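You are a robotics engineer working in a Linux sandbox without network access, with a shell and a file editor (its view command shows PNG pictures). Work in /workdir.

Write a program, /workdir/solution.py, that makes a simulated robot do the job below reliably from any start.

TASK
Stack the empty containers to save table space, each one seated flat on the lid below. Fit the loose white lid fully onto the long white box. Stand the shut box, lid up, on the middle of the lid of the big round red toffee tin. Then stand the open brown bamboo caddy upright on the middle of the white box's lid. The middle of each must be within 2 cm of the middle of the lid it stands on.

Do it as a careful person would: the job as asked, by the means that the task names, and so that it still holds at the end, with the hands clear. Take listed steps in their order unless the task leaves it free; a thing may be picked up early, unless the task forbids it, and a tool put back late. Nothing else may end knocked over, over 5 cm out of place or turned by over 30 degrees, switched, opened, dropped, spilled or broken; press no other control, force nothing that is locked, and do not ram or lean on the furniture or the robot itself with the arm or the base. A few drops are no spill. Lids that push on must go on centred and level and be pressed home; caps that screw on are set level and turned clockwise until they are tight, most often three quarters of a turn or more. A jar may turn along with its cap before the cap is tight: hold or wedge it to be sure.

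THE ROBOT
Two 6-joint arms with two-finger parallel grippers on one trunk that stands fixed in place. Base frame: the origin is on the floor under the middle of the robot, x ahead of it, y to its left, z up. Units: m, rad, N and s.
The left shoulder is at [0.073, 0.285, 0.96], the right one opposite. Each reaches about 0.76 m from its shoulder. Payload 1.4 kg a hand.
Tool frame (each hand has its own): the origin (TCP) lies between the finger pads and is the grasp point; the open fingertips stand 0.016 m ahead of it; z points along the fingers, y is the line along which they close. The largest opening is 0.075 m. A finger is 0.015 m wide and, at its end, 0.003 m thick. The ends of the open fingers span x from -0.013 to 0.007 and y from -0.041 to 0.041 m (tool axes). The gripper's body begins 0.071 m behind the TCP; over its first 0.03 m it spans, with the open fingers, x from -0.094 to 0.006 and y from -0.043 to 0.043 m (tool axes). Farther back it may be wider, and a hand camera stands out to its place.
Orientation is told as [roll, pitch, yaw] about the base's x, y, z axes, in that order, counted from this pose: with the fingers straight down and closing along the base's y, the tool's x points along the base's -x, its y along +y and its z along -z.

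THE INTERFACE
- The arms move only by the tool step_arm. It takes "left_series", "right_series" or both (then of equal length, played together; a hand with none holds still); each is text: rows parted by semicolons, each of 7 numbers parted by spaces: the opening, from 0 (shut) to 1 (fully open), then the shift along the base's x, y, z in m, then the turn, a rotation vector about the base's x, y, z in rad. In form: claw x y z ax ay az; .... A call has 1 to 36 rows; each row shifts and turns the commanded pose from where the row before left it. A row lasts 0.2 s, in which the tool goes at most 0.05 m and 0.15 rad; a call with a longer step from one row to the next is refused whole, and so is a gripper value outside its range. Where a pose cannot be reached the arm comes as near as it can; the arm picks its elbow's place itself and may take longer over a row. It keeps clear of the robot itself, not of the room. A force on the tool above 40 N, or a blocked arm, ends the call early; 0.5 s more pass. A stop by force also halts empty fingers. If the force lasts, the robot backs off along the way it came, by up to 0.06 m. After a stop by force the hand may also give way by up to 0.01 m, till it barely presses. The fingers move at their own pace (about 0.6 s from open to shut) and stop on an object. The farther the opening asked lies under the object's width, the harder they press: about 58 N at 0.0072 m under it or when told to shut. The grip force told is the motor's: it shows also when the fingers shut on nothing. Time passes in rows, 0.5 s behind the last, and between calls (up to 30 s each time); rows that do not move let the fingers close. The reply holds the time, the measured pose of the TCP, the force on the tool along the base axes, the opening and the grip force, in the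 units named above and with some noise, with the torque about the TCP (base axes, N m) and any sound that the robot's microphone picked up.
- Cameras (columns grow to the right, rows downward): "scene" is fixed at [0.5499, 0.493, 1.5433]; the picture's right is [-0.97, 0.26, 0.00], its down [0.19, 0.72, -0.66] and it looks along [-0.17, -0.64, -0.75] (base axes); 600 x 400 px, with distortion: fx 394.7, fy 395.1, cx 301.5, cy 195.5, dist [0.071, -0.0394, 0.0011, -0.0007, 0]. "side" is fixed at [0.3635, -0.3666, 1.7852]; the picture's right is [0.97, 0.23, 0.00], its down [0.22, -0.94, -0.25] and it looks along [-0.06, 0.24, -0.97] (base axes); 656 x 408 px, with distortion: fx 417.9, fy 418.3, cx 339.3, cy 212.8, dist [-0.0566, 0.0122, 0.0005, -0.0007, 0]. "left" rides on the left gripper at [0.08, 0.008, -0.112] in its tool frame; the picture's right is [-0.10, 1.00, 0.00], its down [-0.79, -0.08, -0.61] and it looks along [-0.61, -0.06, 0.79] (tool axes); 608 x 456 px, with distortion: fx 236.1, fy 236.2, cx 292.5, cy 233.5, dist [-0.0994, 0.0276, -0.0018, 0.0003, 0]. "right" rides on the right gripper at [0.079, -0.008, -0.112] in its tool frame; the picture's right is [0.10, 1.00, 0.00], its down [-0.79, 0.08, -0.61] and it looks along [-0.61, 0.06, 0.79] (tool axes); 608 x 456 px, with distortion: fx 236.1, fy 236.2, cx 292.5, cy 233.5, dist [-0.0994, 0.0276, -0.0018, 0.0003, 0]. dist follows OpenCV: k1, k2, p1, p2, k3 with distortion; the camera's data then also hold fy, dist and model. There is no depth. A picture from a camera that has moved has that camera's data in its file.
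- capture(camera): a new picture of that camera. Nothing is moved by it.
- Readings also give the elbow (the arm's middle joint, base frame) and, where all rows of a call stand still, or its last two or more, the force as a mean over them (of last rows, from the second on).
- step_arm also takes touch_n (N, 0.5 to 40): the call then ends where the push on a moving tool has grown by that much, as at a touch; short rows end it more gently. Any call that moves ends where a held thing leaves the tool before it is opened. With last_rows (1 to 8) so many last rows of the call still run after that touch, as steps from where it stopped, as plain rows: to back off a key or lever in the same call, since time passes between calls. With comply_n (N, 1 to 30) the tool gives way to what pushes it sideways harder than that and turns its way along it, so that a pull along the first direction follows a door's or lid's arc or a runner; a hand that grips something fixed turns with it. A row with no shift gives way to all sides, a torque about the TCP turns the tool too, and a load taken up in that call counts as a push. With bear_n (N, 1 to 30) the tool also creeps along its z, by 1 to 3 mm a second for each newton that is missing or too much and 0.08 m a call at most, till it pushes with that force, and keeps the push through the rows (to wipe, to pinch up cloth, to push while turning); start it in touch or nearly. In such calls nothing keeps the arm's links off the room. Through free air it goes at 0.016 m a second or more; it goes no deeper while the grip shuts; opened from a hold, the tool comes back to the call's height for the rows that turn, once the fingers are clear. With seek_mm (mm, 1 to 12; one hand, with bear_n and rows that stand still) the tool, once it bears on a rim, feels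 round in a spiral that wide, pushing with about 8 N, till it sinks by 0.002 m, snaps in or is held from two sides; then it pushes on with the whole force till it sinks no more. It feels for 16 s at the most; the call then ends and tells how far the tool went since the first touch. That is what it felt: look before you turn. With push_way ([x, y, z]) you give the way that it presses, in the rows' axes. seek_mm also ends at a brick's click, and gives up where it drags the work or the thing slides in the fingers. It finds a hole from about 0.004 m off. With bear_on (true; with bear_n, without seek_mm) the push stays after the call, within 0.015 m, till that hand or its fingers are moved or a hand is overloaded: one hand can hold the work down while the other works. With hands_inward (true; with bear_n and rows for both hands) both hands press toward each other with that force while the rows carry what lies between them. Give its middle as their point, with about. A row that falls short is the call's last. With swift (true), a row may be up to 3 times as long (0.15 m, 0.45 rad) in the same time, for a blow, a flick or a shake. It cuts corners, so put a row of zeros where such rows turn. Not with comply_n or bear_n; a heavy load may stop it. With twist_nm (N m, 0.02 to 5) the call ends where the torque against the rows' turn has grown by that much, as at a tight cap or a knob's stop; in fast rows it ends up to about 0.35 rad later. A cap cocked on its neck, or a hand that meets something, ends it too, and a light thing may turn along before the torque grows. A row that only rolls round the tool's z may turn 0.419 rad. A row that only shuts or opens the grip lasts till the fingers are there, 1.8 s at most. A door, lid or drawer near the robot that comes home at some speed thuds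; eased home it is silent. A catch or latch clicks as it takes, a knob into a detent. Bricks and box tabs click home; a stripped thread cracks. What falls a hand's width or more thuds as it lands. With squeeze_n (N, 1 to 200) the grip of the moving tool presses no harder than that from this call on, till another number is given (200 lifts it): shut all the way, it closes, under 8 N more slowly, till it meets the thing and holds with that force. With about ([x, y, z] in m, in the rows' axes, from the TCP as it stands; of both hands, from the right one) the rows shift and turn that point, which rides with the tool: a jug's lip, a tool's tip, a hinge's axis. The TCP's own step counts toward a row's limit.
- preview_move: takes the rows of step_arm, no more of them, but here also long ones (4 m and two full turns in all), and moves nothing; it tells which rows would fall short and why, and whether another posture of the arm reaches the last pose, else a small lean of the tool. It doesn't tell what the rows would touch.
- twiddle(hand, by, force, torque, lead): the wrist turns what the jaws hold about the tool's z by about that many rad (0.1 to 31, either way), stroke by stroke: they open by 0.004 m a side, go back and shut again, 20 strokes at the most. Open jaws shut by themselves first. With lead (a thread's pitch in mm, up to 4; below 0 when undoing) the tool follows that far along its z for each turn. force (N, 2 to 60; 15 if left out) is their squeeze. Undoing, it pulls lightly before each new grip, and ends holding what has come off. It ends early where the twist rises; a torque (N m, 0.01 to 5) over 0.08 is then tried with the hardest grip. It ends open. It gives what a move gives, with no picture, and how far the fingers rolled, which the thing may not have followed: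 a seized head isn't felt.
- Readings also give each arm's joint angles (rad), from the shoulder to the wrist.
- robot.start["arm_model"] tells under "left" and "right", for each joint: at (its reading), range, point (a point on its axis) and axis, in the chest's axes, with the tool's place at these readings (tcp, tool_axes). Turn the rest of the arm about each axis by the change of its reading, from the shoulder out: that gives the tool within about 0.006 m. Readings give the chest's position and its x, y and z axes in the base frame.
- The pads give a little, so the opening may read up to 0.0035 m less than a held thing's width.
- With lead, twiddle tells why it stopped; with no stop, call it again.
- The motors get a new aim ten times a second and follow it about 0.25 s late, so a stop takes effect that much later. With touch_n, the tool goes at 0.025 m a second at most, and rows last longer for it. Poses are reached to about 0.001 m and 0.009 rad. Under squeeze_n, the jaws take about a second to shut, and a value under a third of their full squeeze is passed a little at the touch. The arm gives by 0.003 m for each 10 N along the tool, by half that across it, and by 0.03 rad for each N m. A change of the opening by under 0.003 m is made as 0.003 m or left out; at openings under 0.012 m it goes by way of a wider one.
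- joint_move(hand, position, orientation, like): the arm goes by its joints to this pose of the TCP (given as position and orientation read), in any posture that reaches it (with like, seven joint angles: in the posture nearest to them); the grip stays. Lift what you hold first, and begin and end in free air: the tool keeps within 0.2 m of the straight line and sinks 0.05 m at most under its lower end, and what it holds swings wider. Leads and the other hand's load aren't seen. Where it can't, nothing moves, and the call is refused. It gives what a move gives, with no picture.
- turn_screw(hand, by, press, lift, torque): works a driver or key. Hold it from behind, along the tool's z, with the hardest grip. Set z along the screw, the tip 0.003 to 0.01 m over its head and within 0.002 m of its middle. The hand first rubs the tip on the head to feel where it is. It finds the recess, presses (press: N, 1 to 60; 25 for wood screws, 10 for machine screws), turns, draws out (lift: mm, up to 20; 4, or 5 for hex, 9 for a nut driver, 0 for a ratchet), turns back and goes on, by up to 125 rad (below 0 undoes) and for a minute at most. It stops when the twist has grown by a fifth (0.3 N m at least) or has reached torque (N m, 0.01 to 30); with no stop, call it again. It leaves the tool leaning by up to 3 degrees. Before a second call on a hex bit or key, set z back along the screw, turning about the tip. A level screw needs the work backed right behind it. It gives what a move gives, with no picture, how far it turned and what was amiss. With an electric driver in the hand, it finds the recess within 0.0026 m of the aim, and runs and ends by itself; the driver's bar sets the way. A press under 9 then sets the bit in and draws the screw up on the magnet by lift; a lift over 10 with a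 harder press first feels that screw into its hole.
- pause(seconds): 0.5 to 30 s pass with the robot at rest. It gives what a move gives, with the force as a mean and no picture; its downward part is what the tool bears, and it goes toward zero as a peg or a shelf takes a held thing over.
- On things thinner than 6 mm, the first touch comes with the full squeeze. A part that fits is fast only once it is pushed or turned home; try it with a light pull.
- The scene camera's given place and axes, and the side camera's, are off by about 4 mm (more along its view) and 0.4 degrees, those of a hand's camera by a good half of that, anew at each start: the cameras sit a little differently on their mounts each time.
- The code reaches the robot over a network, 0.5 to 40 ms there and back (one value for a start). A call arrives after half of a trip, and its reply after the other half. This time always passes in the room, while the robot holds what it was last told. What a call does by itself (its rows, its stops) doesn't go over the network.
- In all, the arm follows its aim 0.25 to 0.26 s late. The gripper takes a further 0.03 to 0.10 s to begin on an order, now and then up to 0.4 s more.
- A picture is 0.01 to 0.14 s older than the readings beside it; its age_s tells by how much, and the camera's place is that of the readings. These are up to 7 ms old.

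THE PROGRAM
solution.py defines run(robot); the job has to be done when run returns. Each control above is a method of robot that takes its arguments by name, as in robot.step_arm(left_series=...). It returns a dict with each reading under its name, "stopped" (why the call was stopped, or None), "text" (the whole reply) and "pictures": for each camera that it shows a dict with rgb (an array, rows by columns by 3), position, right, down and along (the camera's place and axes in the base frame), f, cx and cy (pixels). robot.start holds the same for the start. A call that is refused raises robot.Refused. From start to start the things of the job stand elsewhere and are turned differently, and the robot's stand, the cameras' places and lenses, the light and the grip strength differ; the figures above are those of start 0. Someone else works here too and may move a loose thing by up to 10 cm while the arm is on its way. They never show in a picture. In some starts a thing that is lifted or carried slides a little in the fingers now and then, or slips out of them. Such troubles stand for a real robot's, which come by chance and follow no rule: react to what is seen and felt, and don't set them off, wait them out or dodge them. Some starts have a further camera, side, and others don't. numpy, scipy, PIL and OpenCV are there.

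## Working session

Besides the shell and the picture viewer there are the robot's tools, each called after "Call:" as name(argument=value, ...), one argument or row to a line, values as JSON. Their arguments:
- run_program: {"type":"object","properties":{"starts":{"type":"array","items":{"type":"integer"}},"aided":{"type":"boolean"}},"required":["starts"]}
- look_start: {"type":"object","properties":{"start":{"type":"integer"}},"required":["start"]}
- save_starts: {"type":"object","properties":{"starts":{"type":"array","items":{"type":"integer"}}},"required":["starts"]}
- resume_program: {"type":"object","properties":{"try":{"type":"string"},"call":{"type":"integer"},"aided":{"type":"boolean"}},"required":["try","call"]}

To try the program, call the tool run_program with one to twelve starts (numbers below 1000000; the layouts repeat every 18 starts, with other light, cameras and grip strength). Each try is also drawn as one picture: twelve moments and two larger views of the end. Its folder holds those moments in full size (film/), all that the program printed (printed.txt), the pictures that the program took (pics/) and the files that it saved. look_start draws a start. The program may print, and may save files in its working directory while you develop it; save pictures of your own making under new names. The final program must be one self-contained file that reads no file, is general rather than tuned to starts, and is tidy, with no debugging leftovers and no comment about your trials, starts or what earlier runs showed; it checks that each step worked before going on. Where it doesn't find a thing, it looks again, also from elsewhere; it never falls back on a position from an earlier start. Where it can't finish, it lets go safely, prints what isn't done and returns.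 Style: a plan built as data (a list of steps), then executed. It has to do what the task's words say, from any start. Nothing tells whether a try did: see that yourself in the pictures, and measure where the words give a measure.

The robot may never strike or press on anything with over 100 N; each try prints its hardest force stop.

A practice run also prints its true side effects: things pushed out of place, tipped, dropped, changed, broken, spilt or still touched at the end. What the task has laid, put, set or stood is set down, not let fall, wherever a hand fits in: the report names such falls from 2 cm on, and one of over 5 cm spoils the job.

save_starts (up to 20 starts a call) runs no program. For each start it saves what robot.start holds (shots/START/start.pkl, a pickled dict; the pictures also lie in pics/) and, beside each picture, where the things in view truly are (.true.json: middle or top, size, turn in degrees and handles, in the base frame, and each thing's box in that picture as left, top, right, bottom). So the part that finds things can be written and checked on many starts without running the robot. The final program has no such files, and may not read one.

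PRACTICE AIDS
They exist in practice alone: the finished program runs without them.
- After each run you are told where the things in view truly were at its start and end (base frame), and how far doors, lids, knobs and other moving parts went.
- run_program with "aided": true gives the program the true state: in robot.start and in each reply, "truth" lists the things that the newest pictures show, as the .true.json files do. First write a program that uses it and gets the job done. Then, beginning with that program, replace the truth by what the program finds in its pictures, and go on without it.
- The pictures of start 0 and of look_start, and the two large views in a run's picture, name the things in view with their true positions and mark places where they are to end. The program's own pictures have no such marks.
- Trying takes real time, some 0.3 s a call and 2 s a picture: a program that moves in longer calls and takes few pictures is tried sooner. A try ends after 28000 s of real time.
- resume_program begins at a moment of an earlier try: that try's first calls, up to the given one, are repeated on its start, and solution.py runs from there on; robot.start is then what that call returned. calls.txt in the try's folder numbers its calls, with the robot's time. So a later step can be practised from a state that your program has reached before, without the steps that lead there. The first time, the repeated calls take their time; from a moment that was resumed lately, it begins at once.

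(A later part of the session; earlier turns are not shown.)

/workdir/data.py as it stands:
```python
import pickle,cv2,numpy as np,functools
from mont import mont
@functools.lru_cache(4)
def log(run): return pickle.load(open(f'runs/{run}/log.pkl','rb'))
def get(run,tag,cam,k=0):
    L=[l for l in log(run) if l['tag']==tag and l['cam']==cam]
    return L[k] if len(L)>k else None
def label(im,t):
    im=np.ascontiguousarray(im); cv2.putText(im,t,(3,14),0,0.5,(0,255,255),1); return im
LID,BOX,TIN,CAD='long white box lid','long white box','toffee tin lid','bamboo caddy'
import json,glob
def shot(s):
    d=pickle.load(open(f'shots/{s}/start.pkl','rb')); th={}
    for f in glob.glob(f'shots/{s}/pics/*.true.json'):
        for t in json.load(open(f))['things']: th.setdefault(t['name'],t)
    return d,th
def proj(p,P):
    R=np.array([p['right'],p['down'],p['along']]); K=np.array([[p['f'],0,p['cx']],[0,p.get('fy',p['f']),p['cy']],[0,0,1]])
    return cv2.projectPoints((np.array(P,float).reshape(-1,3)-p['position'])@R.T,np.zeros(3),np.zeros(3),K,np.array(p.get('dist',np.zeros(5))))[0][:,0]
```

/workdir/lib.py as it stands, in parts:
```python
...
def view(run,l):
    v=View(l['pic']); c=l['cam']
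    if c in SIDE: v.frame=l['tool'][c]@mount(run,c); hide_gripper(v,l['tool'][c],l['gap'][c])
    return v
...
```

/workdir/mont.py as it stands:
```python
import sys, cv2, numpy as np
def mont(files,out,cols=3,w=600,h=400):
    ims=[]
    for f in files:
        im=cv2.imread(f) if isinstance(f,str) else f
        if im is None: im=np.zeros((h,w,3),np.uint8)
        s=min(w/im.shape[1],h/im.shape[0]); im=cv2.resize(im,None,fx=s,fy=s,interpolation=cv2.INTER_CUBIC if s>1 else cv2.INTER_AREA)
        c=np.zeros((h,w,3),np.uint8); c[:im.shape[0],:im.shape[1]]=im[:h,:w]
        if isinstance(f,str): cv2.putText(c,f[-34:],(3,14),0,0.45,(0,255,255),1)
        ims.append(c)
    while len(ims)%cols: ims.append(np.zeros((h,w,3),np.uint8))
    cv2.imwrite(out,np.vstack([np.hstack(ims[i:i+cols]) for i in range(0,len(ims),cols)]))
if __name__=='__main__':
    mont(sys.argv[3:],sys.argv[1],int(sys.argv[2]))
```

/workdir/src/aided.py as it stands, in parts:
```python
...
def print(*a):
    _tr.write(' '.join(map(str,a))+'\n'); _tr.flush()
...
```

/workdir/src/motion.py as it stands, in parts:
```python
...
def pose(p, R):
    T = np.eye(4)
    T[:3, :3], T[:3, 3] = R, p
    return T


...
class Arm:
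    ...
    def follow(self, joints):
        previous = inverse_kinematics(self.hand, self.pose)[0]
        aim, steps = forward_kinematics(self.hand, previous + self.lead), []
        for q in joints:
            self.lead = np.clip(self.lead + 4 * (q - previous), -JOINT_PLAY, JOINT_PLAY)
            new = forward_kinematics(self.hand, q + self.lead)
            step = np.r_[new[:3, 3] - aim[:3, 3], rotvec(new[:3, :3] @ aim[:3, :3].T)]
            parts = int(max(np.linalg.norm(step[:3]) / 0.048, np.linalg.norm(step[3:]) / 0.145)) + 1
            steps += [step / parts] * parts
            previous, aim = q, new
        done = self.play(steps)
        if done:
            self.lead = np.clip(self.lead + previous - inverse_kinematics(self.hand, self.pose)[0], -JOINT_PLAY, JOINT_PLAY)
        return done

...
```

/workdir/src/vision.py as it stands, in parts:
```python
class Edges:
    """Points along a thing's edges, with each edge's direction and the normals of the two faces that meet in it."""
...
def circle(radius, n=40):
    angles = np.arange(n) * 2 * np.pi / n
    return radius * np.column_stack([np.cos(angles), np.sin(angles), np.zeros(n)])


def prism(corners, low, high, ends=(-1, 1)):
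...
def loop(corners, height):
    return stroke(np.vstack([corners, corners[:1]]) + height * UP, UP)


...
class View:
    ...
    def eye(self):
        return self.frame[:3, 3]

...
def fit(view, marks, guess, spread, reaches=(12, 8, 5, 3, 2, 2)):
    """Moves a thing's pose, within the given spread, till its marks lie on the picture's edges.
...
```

View /workdir/view/a.png

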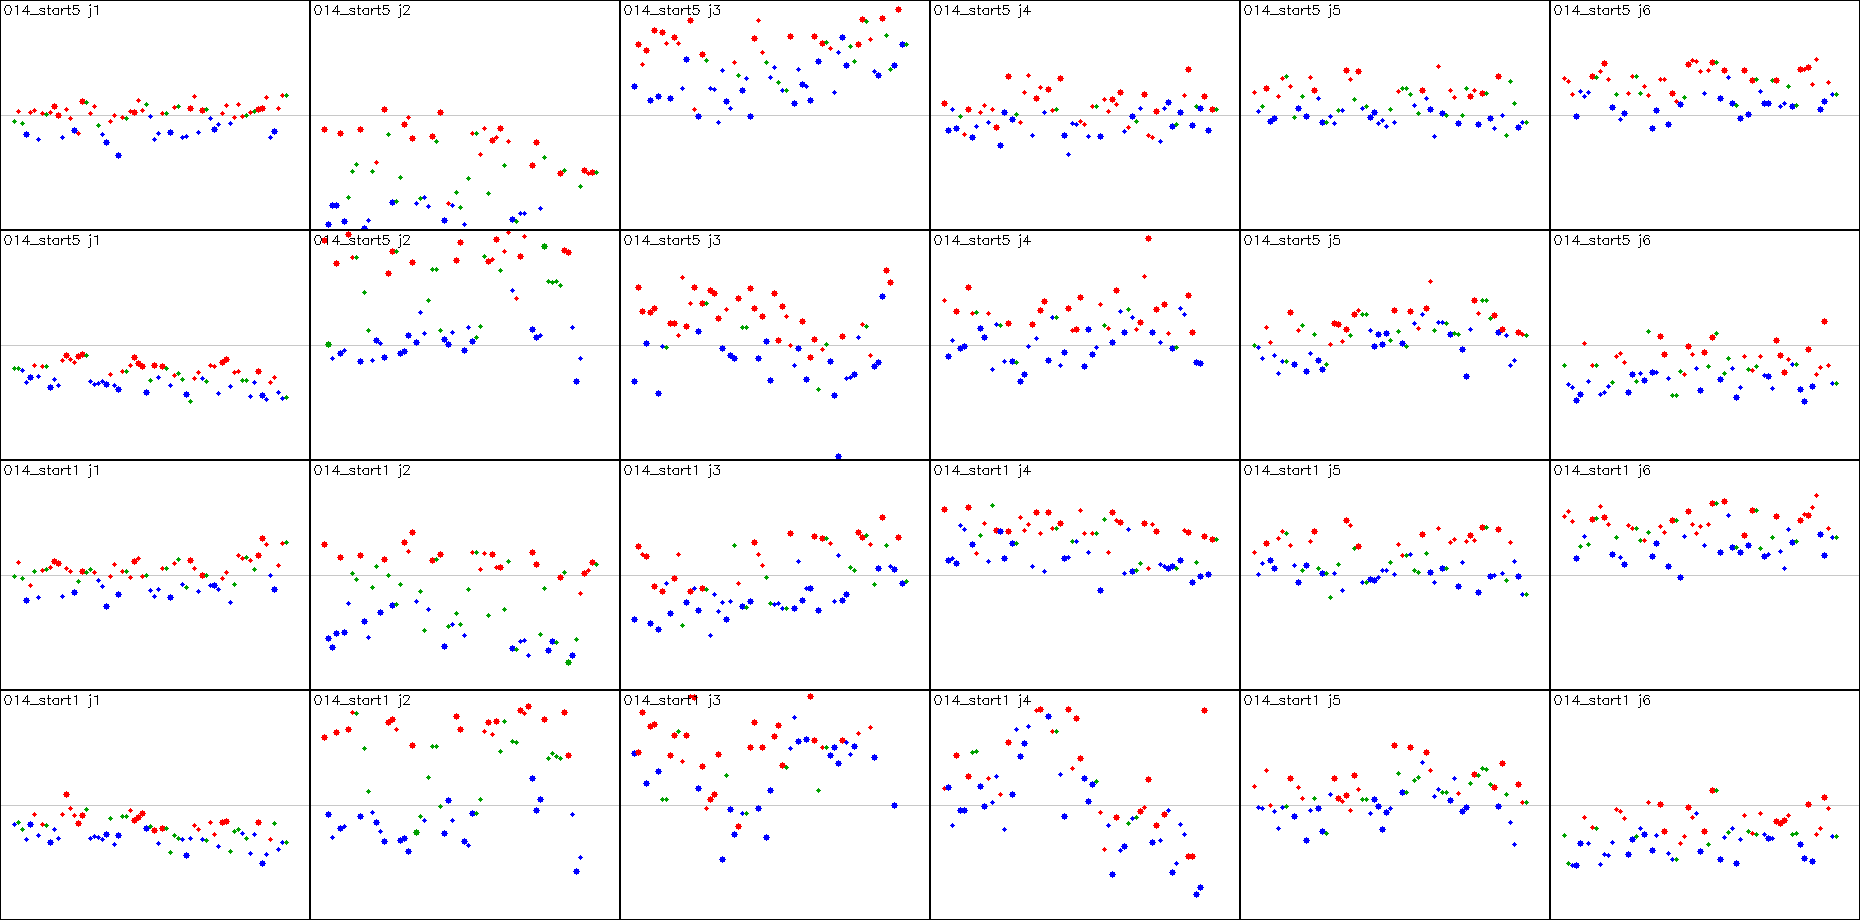

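```bash
cd /workdir && sed -i 's/JOINT_PLAY = .*/JOINT_PLAY = np.array([0.0032, 0.0118, 0.0062, 0.0042, 0.004, 0.004])/; s/self.lead + 4 \* (q - previous)/self.lead + 8 * (q - previous)/' src/motion.py && python - <<'EOF'
from lib import *
ims=[]
for run,tag,cam in [('009_start1','boxleft','right'),('012_start3','overtin','right'),('012_start6','boxleft','right'),('012_start3','survey','side'),('012_start7','survey','scene'),('012_start3','cad50','left'),('012_start3','cadheld','left'),('012_start3','overbox','left'),('012_start7','cadleft','left')]:
    l=get(run,tag,cam); v=view(run,l); m=v.maps
    im=np.dstack([m['card'],m['brown'],m['red']])*255*(0.35+0.65*v.clear[...,None])
    ims.append(label((0.75*im+0.25*l['pic']['rgb'][...,::-1]).astype(np.uint8),run+tag))
mont(ims,'view/a.png',3,608,456)
# tin radii
for run in ['009_start1','012_start3','012_start6','012_start7']:
  for tag,cam in (('survey','side'),('survey','scene'),('boxleft','right')):
    l=get(run,tag,cam); v=view(run,l); T=pose(np.r_[l['all'][TIN]['centre'][:2],0.75],np.eye(3)); out=[]
    for r in (0.066,0.068,0.07,0.072,0.074,0.076):
        M=[(Edges(prism(circle(.095),.062,.079),.008),'red'),(Edges(loop(circle(r)[::-1],.079),.008),'red')]
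        F,k=fit(v,M,T,[.02,.02,.005,.02,.02,.001],(16,12,8,5,3,2,2)); out.append('%d/%d'%(k[0][1],k[1][1]))
    print(run,cam,k[0][0],k[1][0],out)
EOF
```

```text
009_start1 side 84 40 ['54/0', '51/19', '55/26', '82/40', '82/40', '79/18']
009_start1 scene 84 40 ['82/0', '82/0', '79/0', '78/32', '83/40', '82/29']
009_start1 right 69 40 ['19/7', '24/8', '29/8', '31/9', '46/18', '47/28']
012_start3 side 84 40 ['53/13', '58/19', '69/26', '80/40', '76/35', '61/16']
012_start3 scene 84 40 ['43/2', '35/15', '43/20', '50/40', '83/40', '81/29']
012_start3 right 59 33 ['31/4', '39/6', '20/12', '31/4', '40/9', '36/14']
012_start6 side 84 40 ['84/0', '84/0', '56/23', '71/40', '84/40', '84/23']
012_start6 scene 84 40 ['39/11', '39/15', '31/23', '25/40', '65/40', '59/24']
012_start6 right 68 40 ['4/9', '7/8', '7/11', '35/8', '46/22', '45/22']
012_start7 side 84 40 ['68/0', '54/0', '49/20', '75/40', '84/40', '84/21']
012_start7 scene 84 40 ['65/0', '64/0', '57/14', '63/21', '71/40', '67/30']
012_start7 right 67 40 ['24/5', '16/10', '13/20', '18/12', '27/16', '44/22']
```

View /workdir/view/a.png

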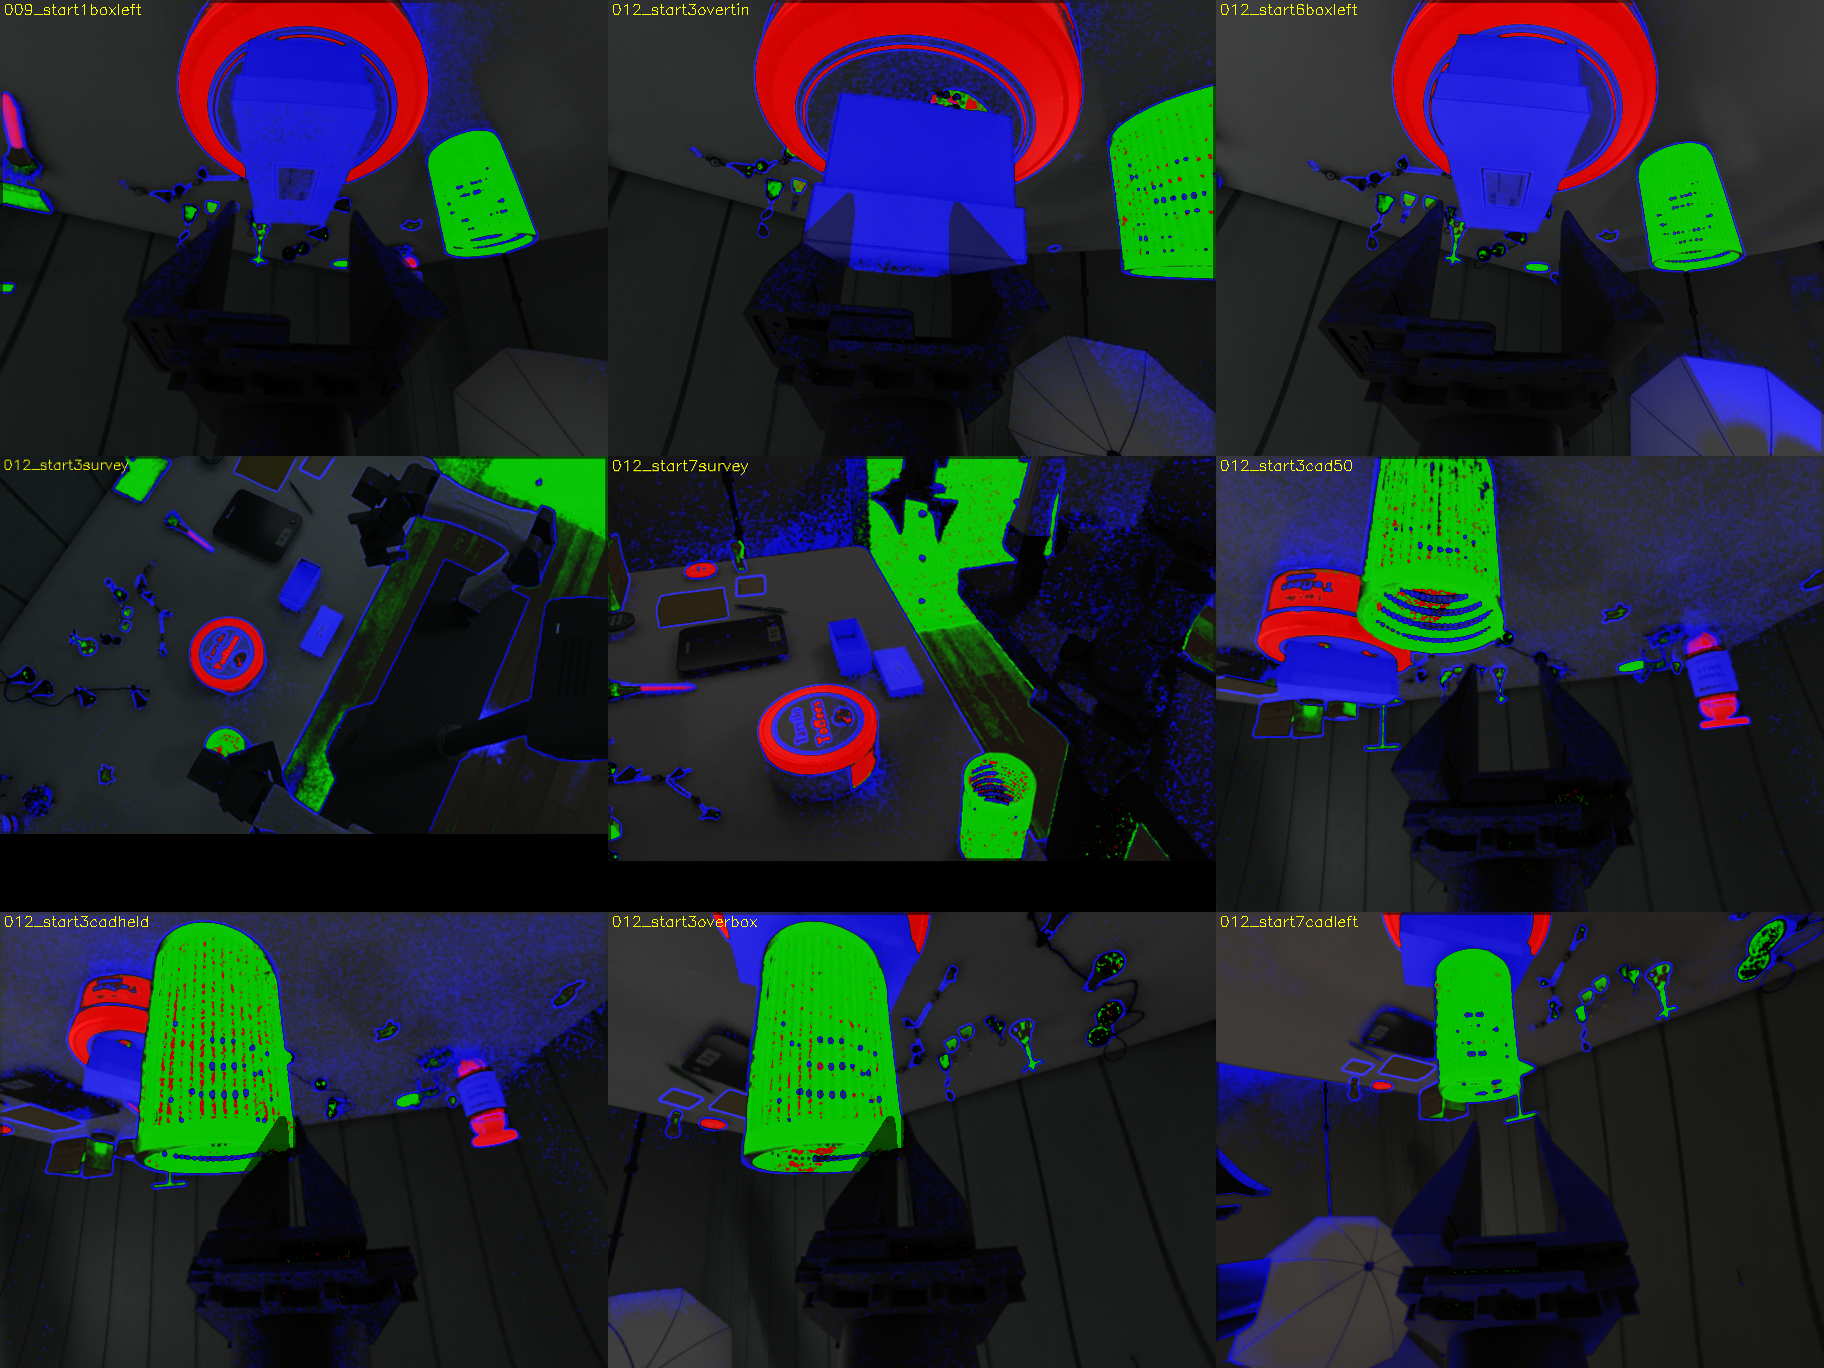

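```bash
cd /workdir && ls && cat src/motion.py
```

```text
an1.py
an2.py
an3.py
base_exp.py
chk.py
data.py
e1.py
e2.py
e3.py
e4.py
e5.py
e6.py
e7.py
fing.py
k2.py
k3.py
kin.py
kin2.py
kin_explore.py
lib.py
mont.py
pics
runs
shots
solution.py
src
start0
summ.py
tr.py
view
import numpy as np
from scipy.spatial.transform import Rotation

TABLE = 0.75
UP = np.array([0.0, 0.0, 1.0])
FINGERS_DOWN = np.diag([-1.0, 1.0, -1.0])
SIDE = {"left": 1.0, "right": -1.0}
OPENING = 0.075
UPPER_ARM, FOREARM, FOREARM_BEND, WRIST, HAND, HAND_OFFSET = 0.264, 0.2522, 0.2402, 0.074, 0.1663, 0.044
JOINT_PLAY = np.array([0.0032, 0.0118, 0.0062, 0.0042, 0.004, 0.004])


def turn(axis, degrees):
    return Rotation.from_euler(axis, degrees, degrees=True).as_matrix()


def rotvec(R):
    return Rotation.from_matrix(R).as_rotvec()


def rotmat(w):
    return Rotation.from_rotvec(w).as_matrix()


def pose(p, R):
    T = np.eye(4)
    T[:3, :3], T[:3, 3] = R, p
    return T


def shifted(T, d):
    return pose(T[:3, 3] + d, T[:3, :3])


def raised(T, dz):
    return shifted(T, dz * UP)


def apply(T, points):
    return np.asarray(points) @ T[:3, :3].T + T[:3, 3]


def tool_axes(yaw, lean=0.0):
    return turn("z", yaw) @ turn("y", -lean) @ FINGERS_DOWN


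def between(A, B, n):
    w = rotvec(B[:3, :3] @ A[:3, :3].T)
    return [pose(A[:3, 3] + t * (B[:3, 3] - A[:3, 3]), rotmat(t * w) @ A[:3, :3]) for t in n]


def arm_base(hand):
    return np.array([0.06, 0.3 * SIDE[hand], 0.96])


def inverse_kinematics(hand, T):
    R = T[:3, :3]
    wrist = T[:3, 3] - HAND * R[:, 2] - HAND_OFFSET * R[:, 0] - arm_base(hand)
    swing = np.arctan2(wrist[1], wrist[0])
    out, across = np.array([np.cos(swing), np.sin(swing), 0.0]), np.array([-np.sin(swing), np.cos(swing), 0.0])
    pitch = np.arctan2(-R[2, 2], R[:, 2] @ out)
    r, h = wrist @ out - 0.02 - WRIST * np.cos(pitch), wrist[2] + WRIST * np.sin(pitch)
    span = np.hypot(r, h)
    d = np.clip(span, 0.05, UPPER_ARM + FOREARM - 1e-6)
    shoulder = np.arctan2(r, h) - np.arccos((UPPER_ARM ** 2 + d * d - FOREARM ** 2) / (2 * UPPER_ARM * d))
    elbow = np.arccos((d * d - UPPER_ARM ** 2 - FOREARM ** 2) / (2 * UPPER_ARM * FOREARM)) + FOREARM_BEND
    unrolled = -np.sin(pitch) * out - np.cos(pitch) * UP
    roll = np.arctan2(R[:, 0] @ np.cross(R[:, 2], unrolled), R[:, 0] @ unrolled)
    sideways = np.arcsin(np.clip(R[:, 2] @ across, -1, 1))
    return np.array([swing, shoulder, elbow, pitch + np.pi / 2 - shoulder - elbow, sideways, roll]), span


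def forward_kinematics(hand, q):
    swing, shoulder, elbow, flex, sideways, roll = q
    pitch, fore = shoulder + elbow + flex - np.pi / 2, shoulder + elbow - FOREARM_BEND
    r = 0.02 + UPPER_ARM * np.sin(shoulder) + FOREARM * np.sin(fore) + WRIST * np.cos(pitch)
    h = UPPER_ARM * np.cos(shoulder) + FOREARM * np.cos(fore) - WRIST * np.sin(pitch)
    R = (Rotation.from_euler("ZY", [swing, pitch]) * Rotation.from_euler("ZX", [sideways, roll])).as_matrix() @ turn("y", 90)
    wrist = arm_base(hand) + [r * np.cos(swing), r * np.sin(swing), h]
    return pose(wrist + HAND * R[:, 2] + HAND_OFFSET * R[:, 0], R)


def reach_margin(hand, T):
    q, span = inverse_kinematics(hand, T)
    return min(10 * (UPPER_ARM + FOREARM - span), 10 * (span - 0.22), 1.536 - abs(q[3]), 1.536 - abs(q[4]), 2.059 - abs(q[5]))


class Arm:
    def __init__(self, robot, hand):
        self.robot, self.hand = robot, hand
        self.lead = np.zeros(6)
        self.claw = 1.0
        self.heard = ""
        self.read(robot.start)

    def read(self, reply):
        R = Rotation.from_euler("xyz", reply[self.hand + "_orientation"]).as_matrix() @ FINGERS_DOWN
        self.pose = pose(reply[self.hand + "_position"], R)
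        self.gap = reply[self.hand + "_finger_gap"]
        self.force = np.array(reply.get(self.hand + "_mean force", reply[self.hand + "_ft_force"]))
        self.stopped = reply["stopped"]
        self.heard += " ".join(line for line in reply["text"].split("\n") if line.startswith("heard"))
        self.reply = reply

    def play(self, steps, **options):
        for i in range(0, len(steps), 36):
            rows = "; ".join(" ".join("%.5f" % v for v in (self.claw, *s)) for s in steps[i:i + 36])
            self.read(self.robot.step_arm(**{self.hand + "_series": rows}, **options))
            if self.stopped:
                self.lead[:] = 0
                return False
        return True

    def follow(self, joints):
        previous = inverse_kinematics(self.hand, self.pose)[0]
        aim, steps = forward_kinematics(self.hand, previous + self.lead), []
        for q in joints:
            self.lead = np.clip(self.lead + 8 * (q - previous), -JOINT_PLAY, JOINT_PLAY)
            new = forward_kinematics(self.hand, q + self.lead)
            step = np.r_[new[:3, 3] - aim[:3, 3], rotvec(new[:3, :3] @ aim[:3, :3].T)]
            parts = int(max(np.linalg.norm(step[:3]) / 0.048, np.linalg.norm(step[3:]) / 0.145)) + 1
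            steps += [step / parts] * parts
            previous, aim = q, new
        done = self.play(steps)
        if done:
            self.lead = np.clip(self.lead + previous - inverse_kinematics(self.hand, self.pose)[0], -JOINT_PLAY, JOINT_PLAY)
        return done

    def timing(self, goal, pace):
        d, w = goal[:3, 3] - self.pose[:3, 3], rotvec(goal[:3, :3] @ self.pose[:3, :3].T)
        n = int(max(np.linalg.norm(d), 0.2 * np.linalg.norm(w)) / pace) + 1
        t = np.arange(1, n + 1) / n
        return t - 0.6 * np.sin(2 * np.pi * t) / (2 * np.pi) if pace > 0.006 else t

    def glide(self, goal, pace=0.004):
        return self.follow([inverse_kinematics(self.hand, T)[0] for T in between(self.pose, goal, self.timing(goal, pace))])

    def swing(self, goal, pace=0.025):
        a, b = (inverse_kinematics(self.hand, T)[0] for T in (self.pose, goal))
        return self.follow([a + t * (b - a) for t in self.timing(goal, pace)])

    def shift(self, d, pace=0.003):
        n = int(np.linalg.norm(d) / pace - 1e-6) + 1
        return self.play([np.r_[np.asarray(d) / n, 0, 0, 0]] * n)

    def grip(self, gap, **options):
        self.claw = gap / OPENING
        return self.play([np.zeros(6)] * 3, **options)
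```

```bash
cd /workdir && cat src/vision.py && cat lib.py data.py
```

```text
class Edges:
    """Points along a thing's edges, with each edge's direction and the normals of the two faces that meet in it."""

    def __init__(self, segments, spacing=0.005):
        rows = []
        for a, b, first, second in segments:
            a, b = np.array(a, float), np.array(b, float)
            length = np.linalg.norm(b - a)
            n = max(1, round(length / spacing))
            rows += [(a + (b - a) * (i + 0.5) / n, (b - a) / length, first, second) for i in range(n)]
        self.points, self.directions, self.first, self.second = np.array(rows, float).transpose(1, 0, 2)
        self.outward = self.first + self.second
        self.outward /= np.linalg.norm(self.outward, axis=1, keepdims=True)

    def outline(self, eye):
        rays = eye - self.points
        return np.sum(rays * self.first, -1) * np.sum(rays * self.second, -1) < 0


def rectangle(length, width):
    return np.array([[1, 1, 0], [-1, 1, 0], [-1, -1, 0], [1, -1, 0]]) * [length / 2, width / 2, 0]


def circle(radius, n=40):
    angles = np.arange(n) * 2 * np.pi / n
    return radius * np.column_stack([np.cos(angles), np.sin(angles), np.zeros(n)])


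def prism(corners, low, high, ends=(-1, 1)):
    following = np.roll(corners, -1, axis=0)
    normals = np.cross(following - corners, UP)
    normals /= np.linalg.norm(normals, axis=1, keepdims=True)
    segments = []
    for a, b, normal, before in zip(corners, following, normals, np.roll(normals, 1, axis=0)):
        segments.append((a + low * UP, a + high * UP, before, normal))
        segments += [(a + z * UP, b + z * UP, normal, end * UP) for end, z in ((-1, low), (1, high)) if end in ends]
    return segments


def stroke(points, facing):
    """A line on a face that looks along facing; it is always part of the outline, and its inside lies on its left."""
    points, facing = np.array(points), np.array(facing)
    normals = np.cross(np.diff(points, axis=0), facing)
    return [(a, b, facing + 0.01 * n, -facing + 0.01 * n) for a, b, n in zip(points, points[1:], normals)]


def loop(corners, height):
    return stroke(np.vstack([corners, corners[:1]]) + height * UP, UP)


def ramp(value, zero, one):
    return np.clip((value - zero) / (one - zero), 0, 1)


class View:
    def __init__(self, picture):
        self.frame = pose(picture["position"], rotmat(rotvec(np.column_stack([picture[k] for k in ("right", "down", "along")]))))
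        self.focal = np.array([picture["f"], picture.get("fy", picture["f"])])
        self.centre = np.array([picture["cx"], picture["cy"]])
        self.lens = picture.get("dist", np.zeros(5))
        rgb = cv2.GaussianBlur(picture["rgb"].astype(np.float32), (0, 0), 0.8) + 3
        grey, burnt = rgb.mean(2), ramp(rgb.max(2), 248, 256)
        plain = (grey > 0.6 * np.percentile(grey, 95)) & (burnt == 0)
        tint = np.log(rgb[plain][:, 0] / rgb[plain][:, 2])
        plain[plain] = tint < np.percentile(tint, 20) + 0.035
        rgb /= np.median(rgb[plain], axis=0)
        light = rgb.mean(2)
        ruddy, golden = np.log(rgb[..., 0] / rgb[..., 1]), np.log(rgb[..., 1] / rgb[..., 2])
        warm = ruddy + golden
        red = ramp(ruddy - golden, 0.15, 0.4) * ramp(ruddy, 0.2, 0.4)
        self.maps = {
            "card": ramp(warm, 0.01, 0.06) * ramp(warm, 0.3, 0.2) * ramp(light, 0.15, 0.25) * (1 - burnt),
            "red": red,
            "brown": ramp(golden, 0.04, 0.15) * ramp(ruddy, 0.12, 0.25) * ramp(light, 0.5, 0.3) * (1 - red),
            "ink": ramp(ruddy, 0.0, 0.4) * 3 * ramp(light, 0.2, 0.3),
            "dark": ramp(light, 0.9, 0.15),
        }
        self.clear = np.zeros(grey.shape, np.uint8)
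        self.clear[3:-3, 3:-3] = 1

    @property
    def eye(self):
        return self.frame[:3, 3]

    def project(self, points):
        p = (points - self.eye) @ self.frame[:3, :3]
        flat = p[..., :2] / np.maximum(p[..., 2:], 1e-3)
        flat *= np.minimum(1, 2.2 / (np.linalg.norm(flat, axis=-1, keepdims=True) + 1e-9))
        x, y = flat[..., 0], flat[..., 1]
        k1, k2, p1, p2, k3 = self.lens
        r2 = x * x + y * y
        scale = 1 + r2 * (k1 + r2 * (k2 + r2 * k3))
        bent = np.stack([x * scale + 2 * p1 * x * y + p2 * (r2 + 2 * x * x), y * scale + p1 * (r2 + 2 * y * y) + 2 * p2 * x * y], -1)
        return bent * self.focal + self.centre

    def sample(self, image, pixels):
        return map_coordinates(image, [pixels[..., 1], pixels[..., 0]], order=1, output=np.float32)

    def sees(self, pixels):
        return self.sample(self.clear, pixels) > 0.99

    def hide(self, points, margin=3):
        hull = cv2.convexHull(np.int32(self.project(points).round()))
        cv2.fillConvexPoly(self.clear, hull, 0)
        cv2.polylines(self.clear, [hull], True, 0, 2 * margin)

    def trace(self, edges, colour, T, reach):
        """Looks across each outline point for the edge in the picture; gives points, normals, pixels and strengths."""
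        chosen = edges.outline(apply(np.linalg.inv(T), self.eye))
        points = edges.points[chosen]
        at, ahead, out = (self.project(apply(T, points + 1e-4 * d)) for d in (0, edges.directions[chosen], edges.outward[chosen]))
        along = (ahead - at) / (np.linalg.norm(ahead - at, axis=1, keepdims=True) + 1e-12)
        normals = along[:, ::-1] * [1, -1]
        normals *= np.sign(np.sum(normals * (out - at), axis=1, keepdims=True))
        seen = self.sees(at)
        points, at, along, normals = points[seen], at[seen], along[seen], normals[seen]
        offsets = np.arange(-reach - 3, reach + 3.1, 0.5)
        line = at[:, None] + offsets[:, None] * normals[:, None]
        profile = np.mean([self.sample(self.maps[colour], line + s * along[:, None]) for s in (-1.5, 0, 1.5)], axis=0)
        kernel = RIDGE if colour == "ink" else STEP
        response = (correlate1d(profile, kernel, axis=1) * self.sees(line))[:, 5:-5]
        offsets = offsets[5:-5]
        best = 1 + np.argmax((response * (1 - 0.4 * (offsets / reach) ** 2))[:, 1:-1], axis=1)
        before, peak, after = (response[np.arange(len(best)), best + i] for i in (-1, 0, 1))
        found = offsets[best] + np.clip(0.25 * (after - before) / np.maximum(2 * peak - before - after, 1e-6), -0.5, 0.5)
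        return points, normals, at + found[:, None] * normals, ramp(peak, 0.12, 0.35)


STEP = np.array([0.06, 0.14, 0.25, 0.33, 0.22, 0, -0.22, -0.33, -0.25, -0.14, -0.06])
RIDGE = np.array([-0.15, -0.2, -0.15, 0.0, 0.3, 0.4, 0.3, 0.0, -0.15, -0.2, -0.15])


def nudged(T, change):
    return pose(T[:3, 3] + change[:3], rotmat(change[3:]) @ T[:3, :3])


def fit(view, marks, guess, spread, reaches=(12, 8, 5, 3, 2, 2)):
    """Moves a thing's pose, within the given spread, till its marks lie on the picture's edges.

    Gives the pose and, for each mark, how many of its points are in view and how many of them lie on an edge."""
    change, spread = np.zeros(6), np.asarray(spread, float)
    for reach in reaches:
        traces = [view.trace(edges, colour, nudged(guess, change), reach) for edges, colour in marks]
        points, normals, pixels, strength = (np.concatenate(part) for part in zip(*traces))

        def misfit(c):
            return np.sum((view.project(apply(nudged(guess, c), points)) - pixels) * normals, axis=1)

        for scale in (0.5, 0.3, 0.25):
            error = misfit(change)
            slope = np.column_stack([(misfit(change + 1e-5 * e) - error) / 1e-5 for e in np.eye(6)])
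            weight = strength / (1 + (error / (scale * reach + 0.2)) ** 2) ** 2 / (0.6 * reach) ** 2
            change -= np.linalg.solve(slope.T * weight @ slope + np.diag(spread ** -2), slope.T @ (weight * error) + change / spread ** 2)
    hits = np.split(strength * (np.abs(misfit(change)) < 1.3), np.cumsum([len(t[0]) for t in traces])[:-1])
    return nudged(guess, change), [(len(h), float(h.sum())) for h in hits]


FINGER_BACK = np.array([[0.0061, 0.0217, -0.0448], [0.0061, 0.0075, -0.0104], [0.0061, 0.0031, 0.0152], [0.0061, 0.0006, 0.0152]])
FINGER_FACE = np.array([[0.0061, 0.0006, 0.0152], [-0.007, 0.0006, 0.0152], [-0.0396, 0.0006, -0.0308]])
FINGER_ROOT = np.array([[0.007, 0.026, -0.06], [-0.055, 0.0, -0.06], [-0.055, 0.026, -0.06], [0.007, 0.0, -0.06]])
PALM = np.array([[x, y, z] for x in (0.008, -0.09) for y in (-0.06, 0.06) for z in (-0.061, -0.13)])


def finger(points, gap, side):
    return (points + [0, gap / 2, 0]) * [1, side, 1]


def finger_edges(gap):
    lines = [(finger(line, gap, side)[::side], np.multiply(facing, [1, side, 1]))
             for side in (1, -1) for line, facing in ((FINGER_BACK, [1, 0, 0]), (FINGER_FACE, [0, -1, 0]))]
    return Edges([segment for line in lines for segment in stroke(*line)], 0.003)


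def hide_gripper(view, tool, gap):
    view.hide(apply(tool, PALM))
    for side in (1, -1):
        view.hide(apply(tool, finger(np.vstack([FINGER_BACK, FINGER_FACE, FINGER_ROOT]), gap, side)), 2)
from data import *
from scipy.ndimage import map_coordinates, correlate1d
exec(open('src/motion.py').read()); exec(open('src/vision.py').read())
np.set_printoptions(precision=1,suppress=True,linewidth=200)
def draw(im,view,marks,T,col=(0,255,0),z=1,o=(0,0)):
    for e,c in marks:
        ch=e.outline(apply(np.linalg.inv(T),view.eye)); q=view.project(apply(T,e.points[ch])); s=view.sees(q)
        for p,k in zip(q,s): cv2.circle(im,tuple(np.int32(((p-o+0.5)*z-0.5)*16)),16,col if k else (255,0,255),-1,cv2.LINE_AA,4)
    return im
def tpose(t): return pose(t['centre'],turn('z',t['yaw']))
LIDM=[(Edges(prism(rectangle(.134,.066),-.009,.009)),'card'),(Edges(loop(rectangle(.0465,.0278),.009),.004),'ink')]
BOXM=[(Edges(prism(rectangle(.130,.062),-.026,.026)),'card')]
@functools.lru_cache(50)
def mount(run,cam):
    best=None
    for l in log(run):
        if l['cam']==cam and l['gap'][cam]>0.07 and l['tag'] in('survey','lid50','boxed','end'):
            v=View(l['pic']); T=l['tool'][cam]; F,q=fit(v,[(finger_edges(l['gap'][cam]),'dark')],T,[.002]*3+[.004]*3,(10,7,5,3,2,2))
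            if best is None or q[0][1]>best[0]: best=(q[0][1],np.linalg.inv(F)@v.frame)
    return best[1]
def view(run,l):
    v=View(l['pic']); c=l['cam']
    if c in SIDE: v.frame=l['tool'][c]@mount(run,c); hide_gripper(v,l['tool'][c],l['gap'][c])
    return v
RUNS=['009_start1','012_start2','012_start3','012_start4','012_start5','012_start6','012_start7']
import pickle,cv2,numpy as np,functools
from mont import mont
@functools.lru_cache(4)
def log(run): return pickle.load(open(f'runs/{run}/log.pkl','rb'))
def get(run,tag,cam,k=0):
    L=[l for l in log(run) if l['tag']==tag and l['cam']==cam]
    return L[k] if len(L)>k else None
def label(im,t):
    im=np.ascontiguousarray(im); cv2.putText(im,t,(3,14),0,0.5,(0,255,255),1); return im
LID,BOX,TIN,CAD='long white box lid','long white box','toffee tin lid','bamboo caddy'
import json,glob
def shot(s):
    d=pickle.load(open(f'shots/{s}/start.pkl','rb')); th={}
    for f in glob.glob(f'shots/{s}/pics/*.true.json'):
        for t in json.load(open(f))['things']: th.setdefault(t['name'],t)
    return d,th
def proj(p,P):
    R=np.array([p['right'],p['down'],p['along']]); K=np.array([[p['f'],0,p['cx']],[0,p.get('fy',p['f']),p['cy']],[0,0,1]])
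    return cv2.projectPoints((np.array(P,float).reshape(-1,3)-p['position'])@R.T,np.zeros(3),np.zeros(3),K,np.array(p.get('dist',np.zeros(5))))[0][:,0]
```

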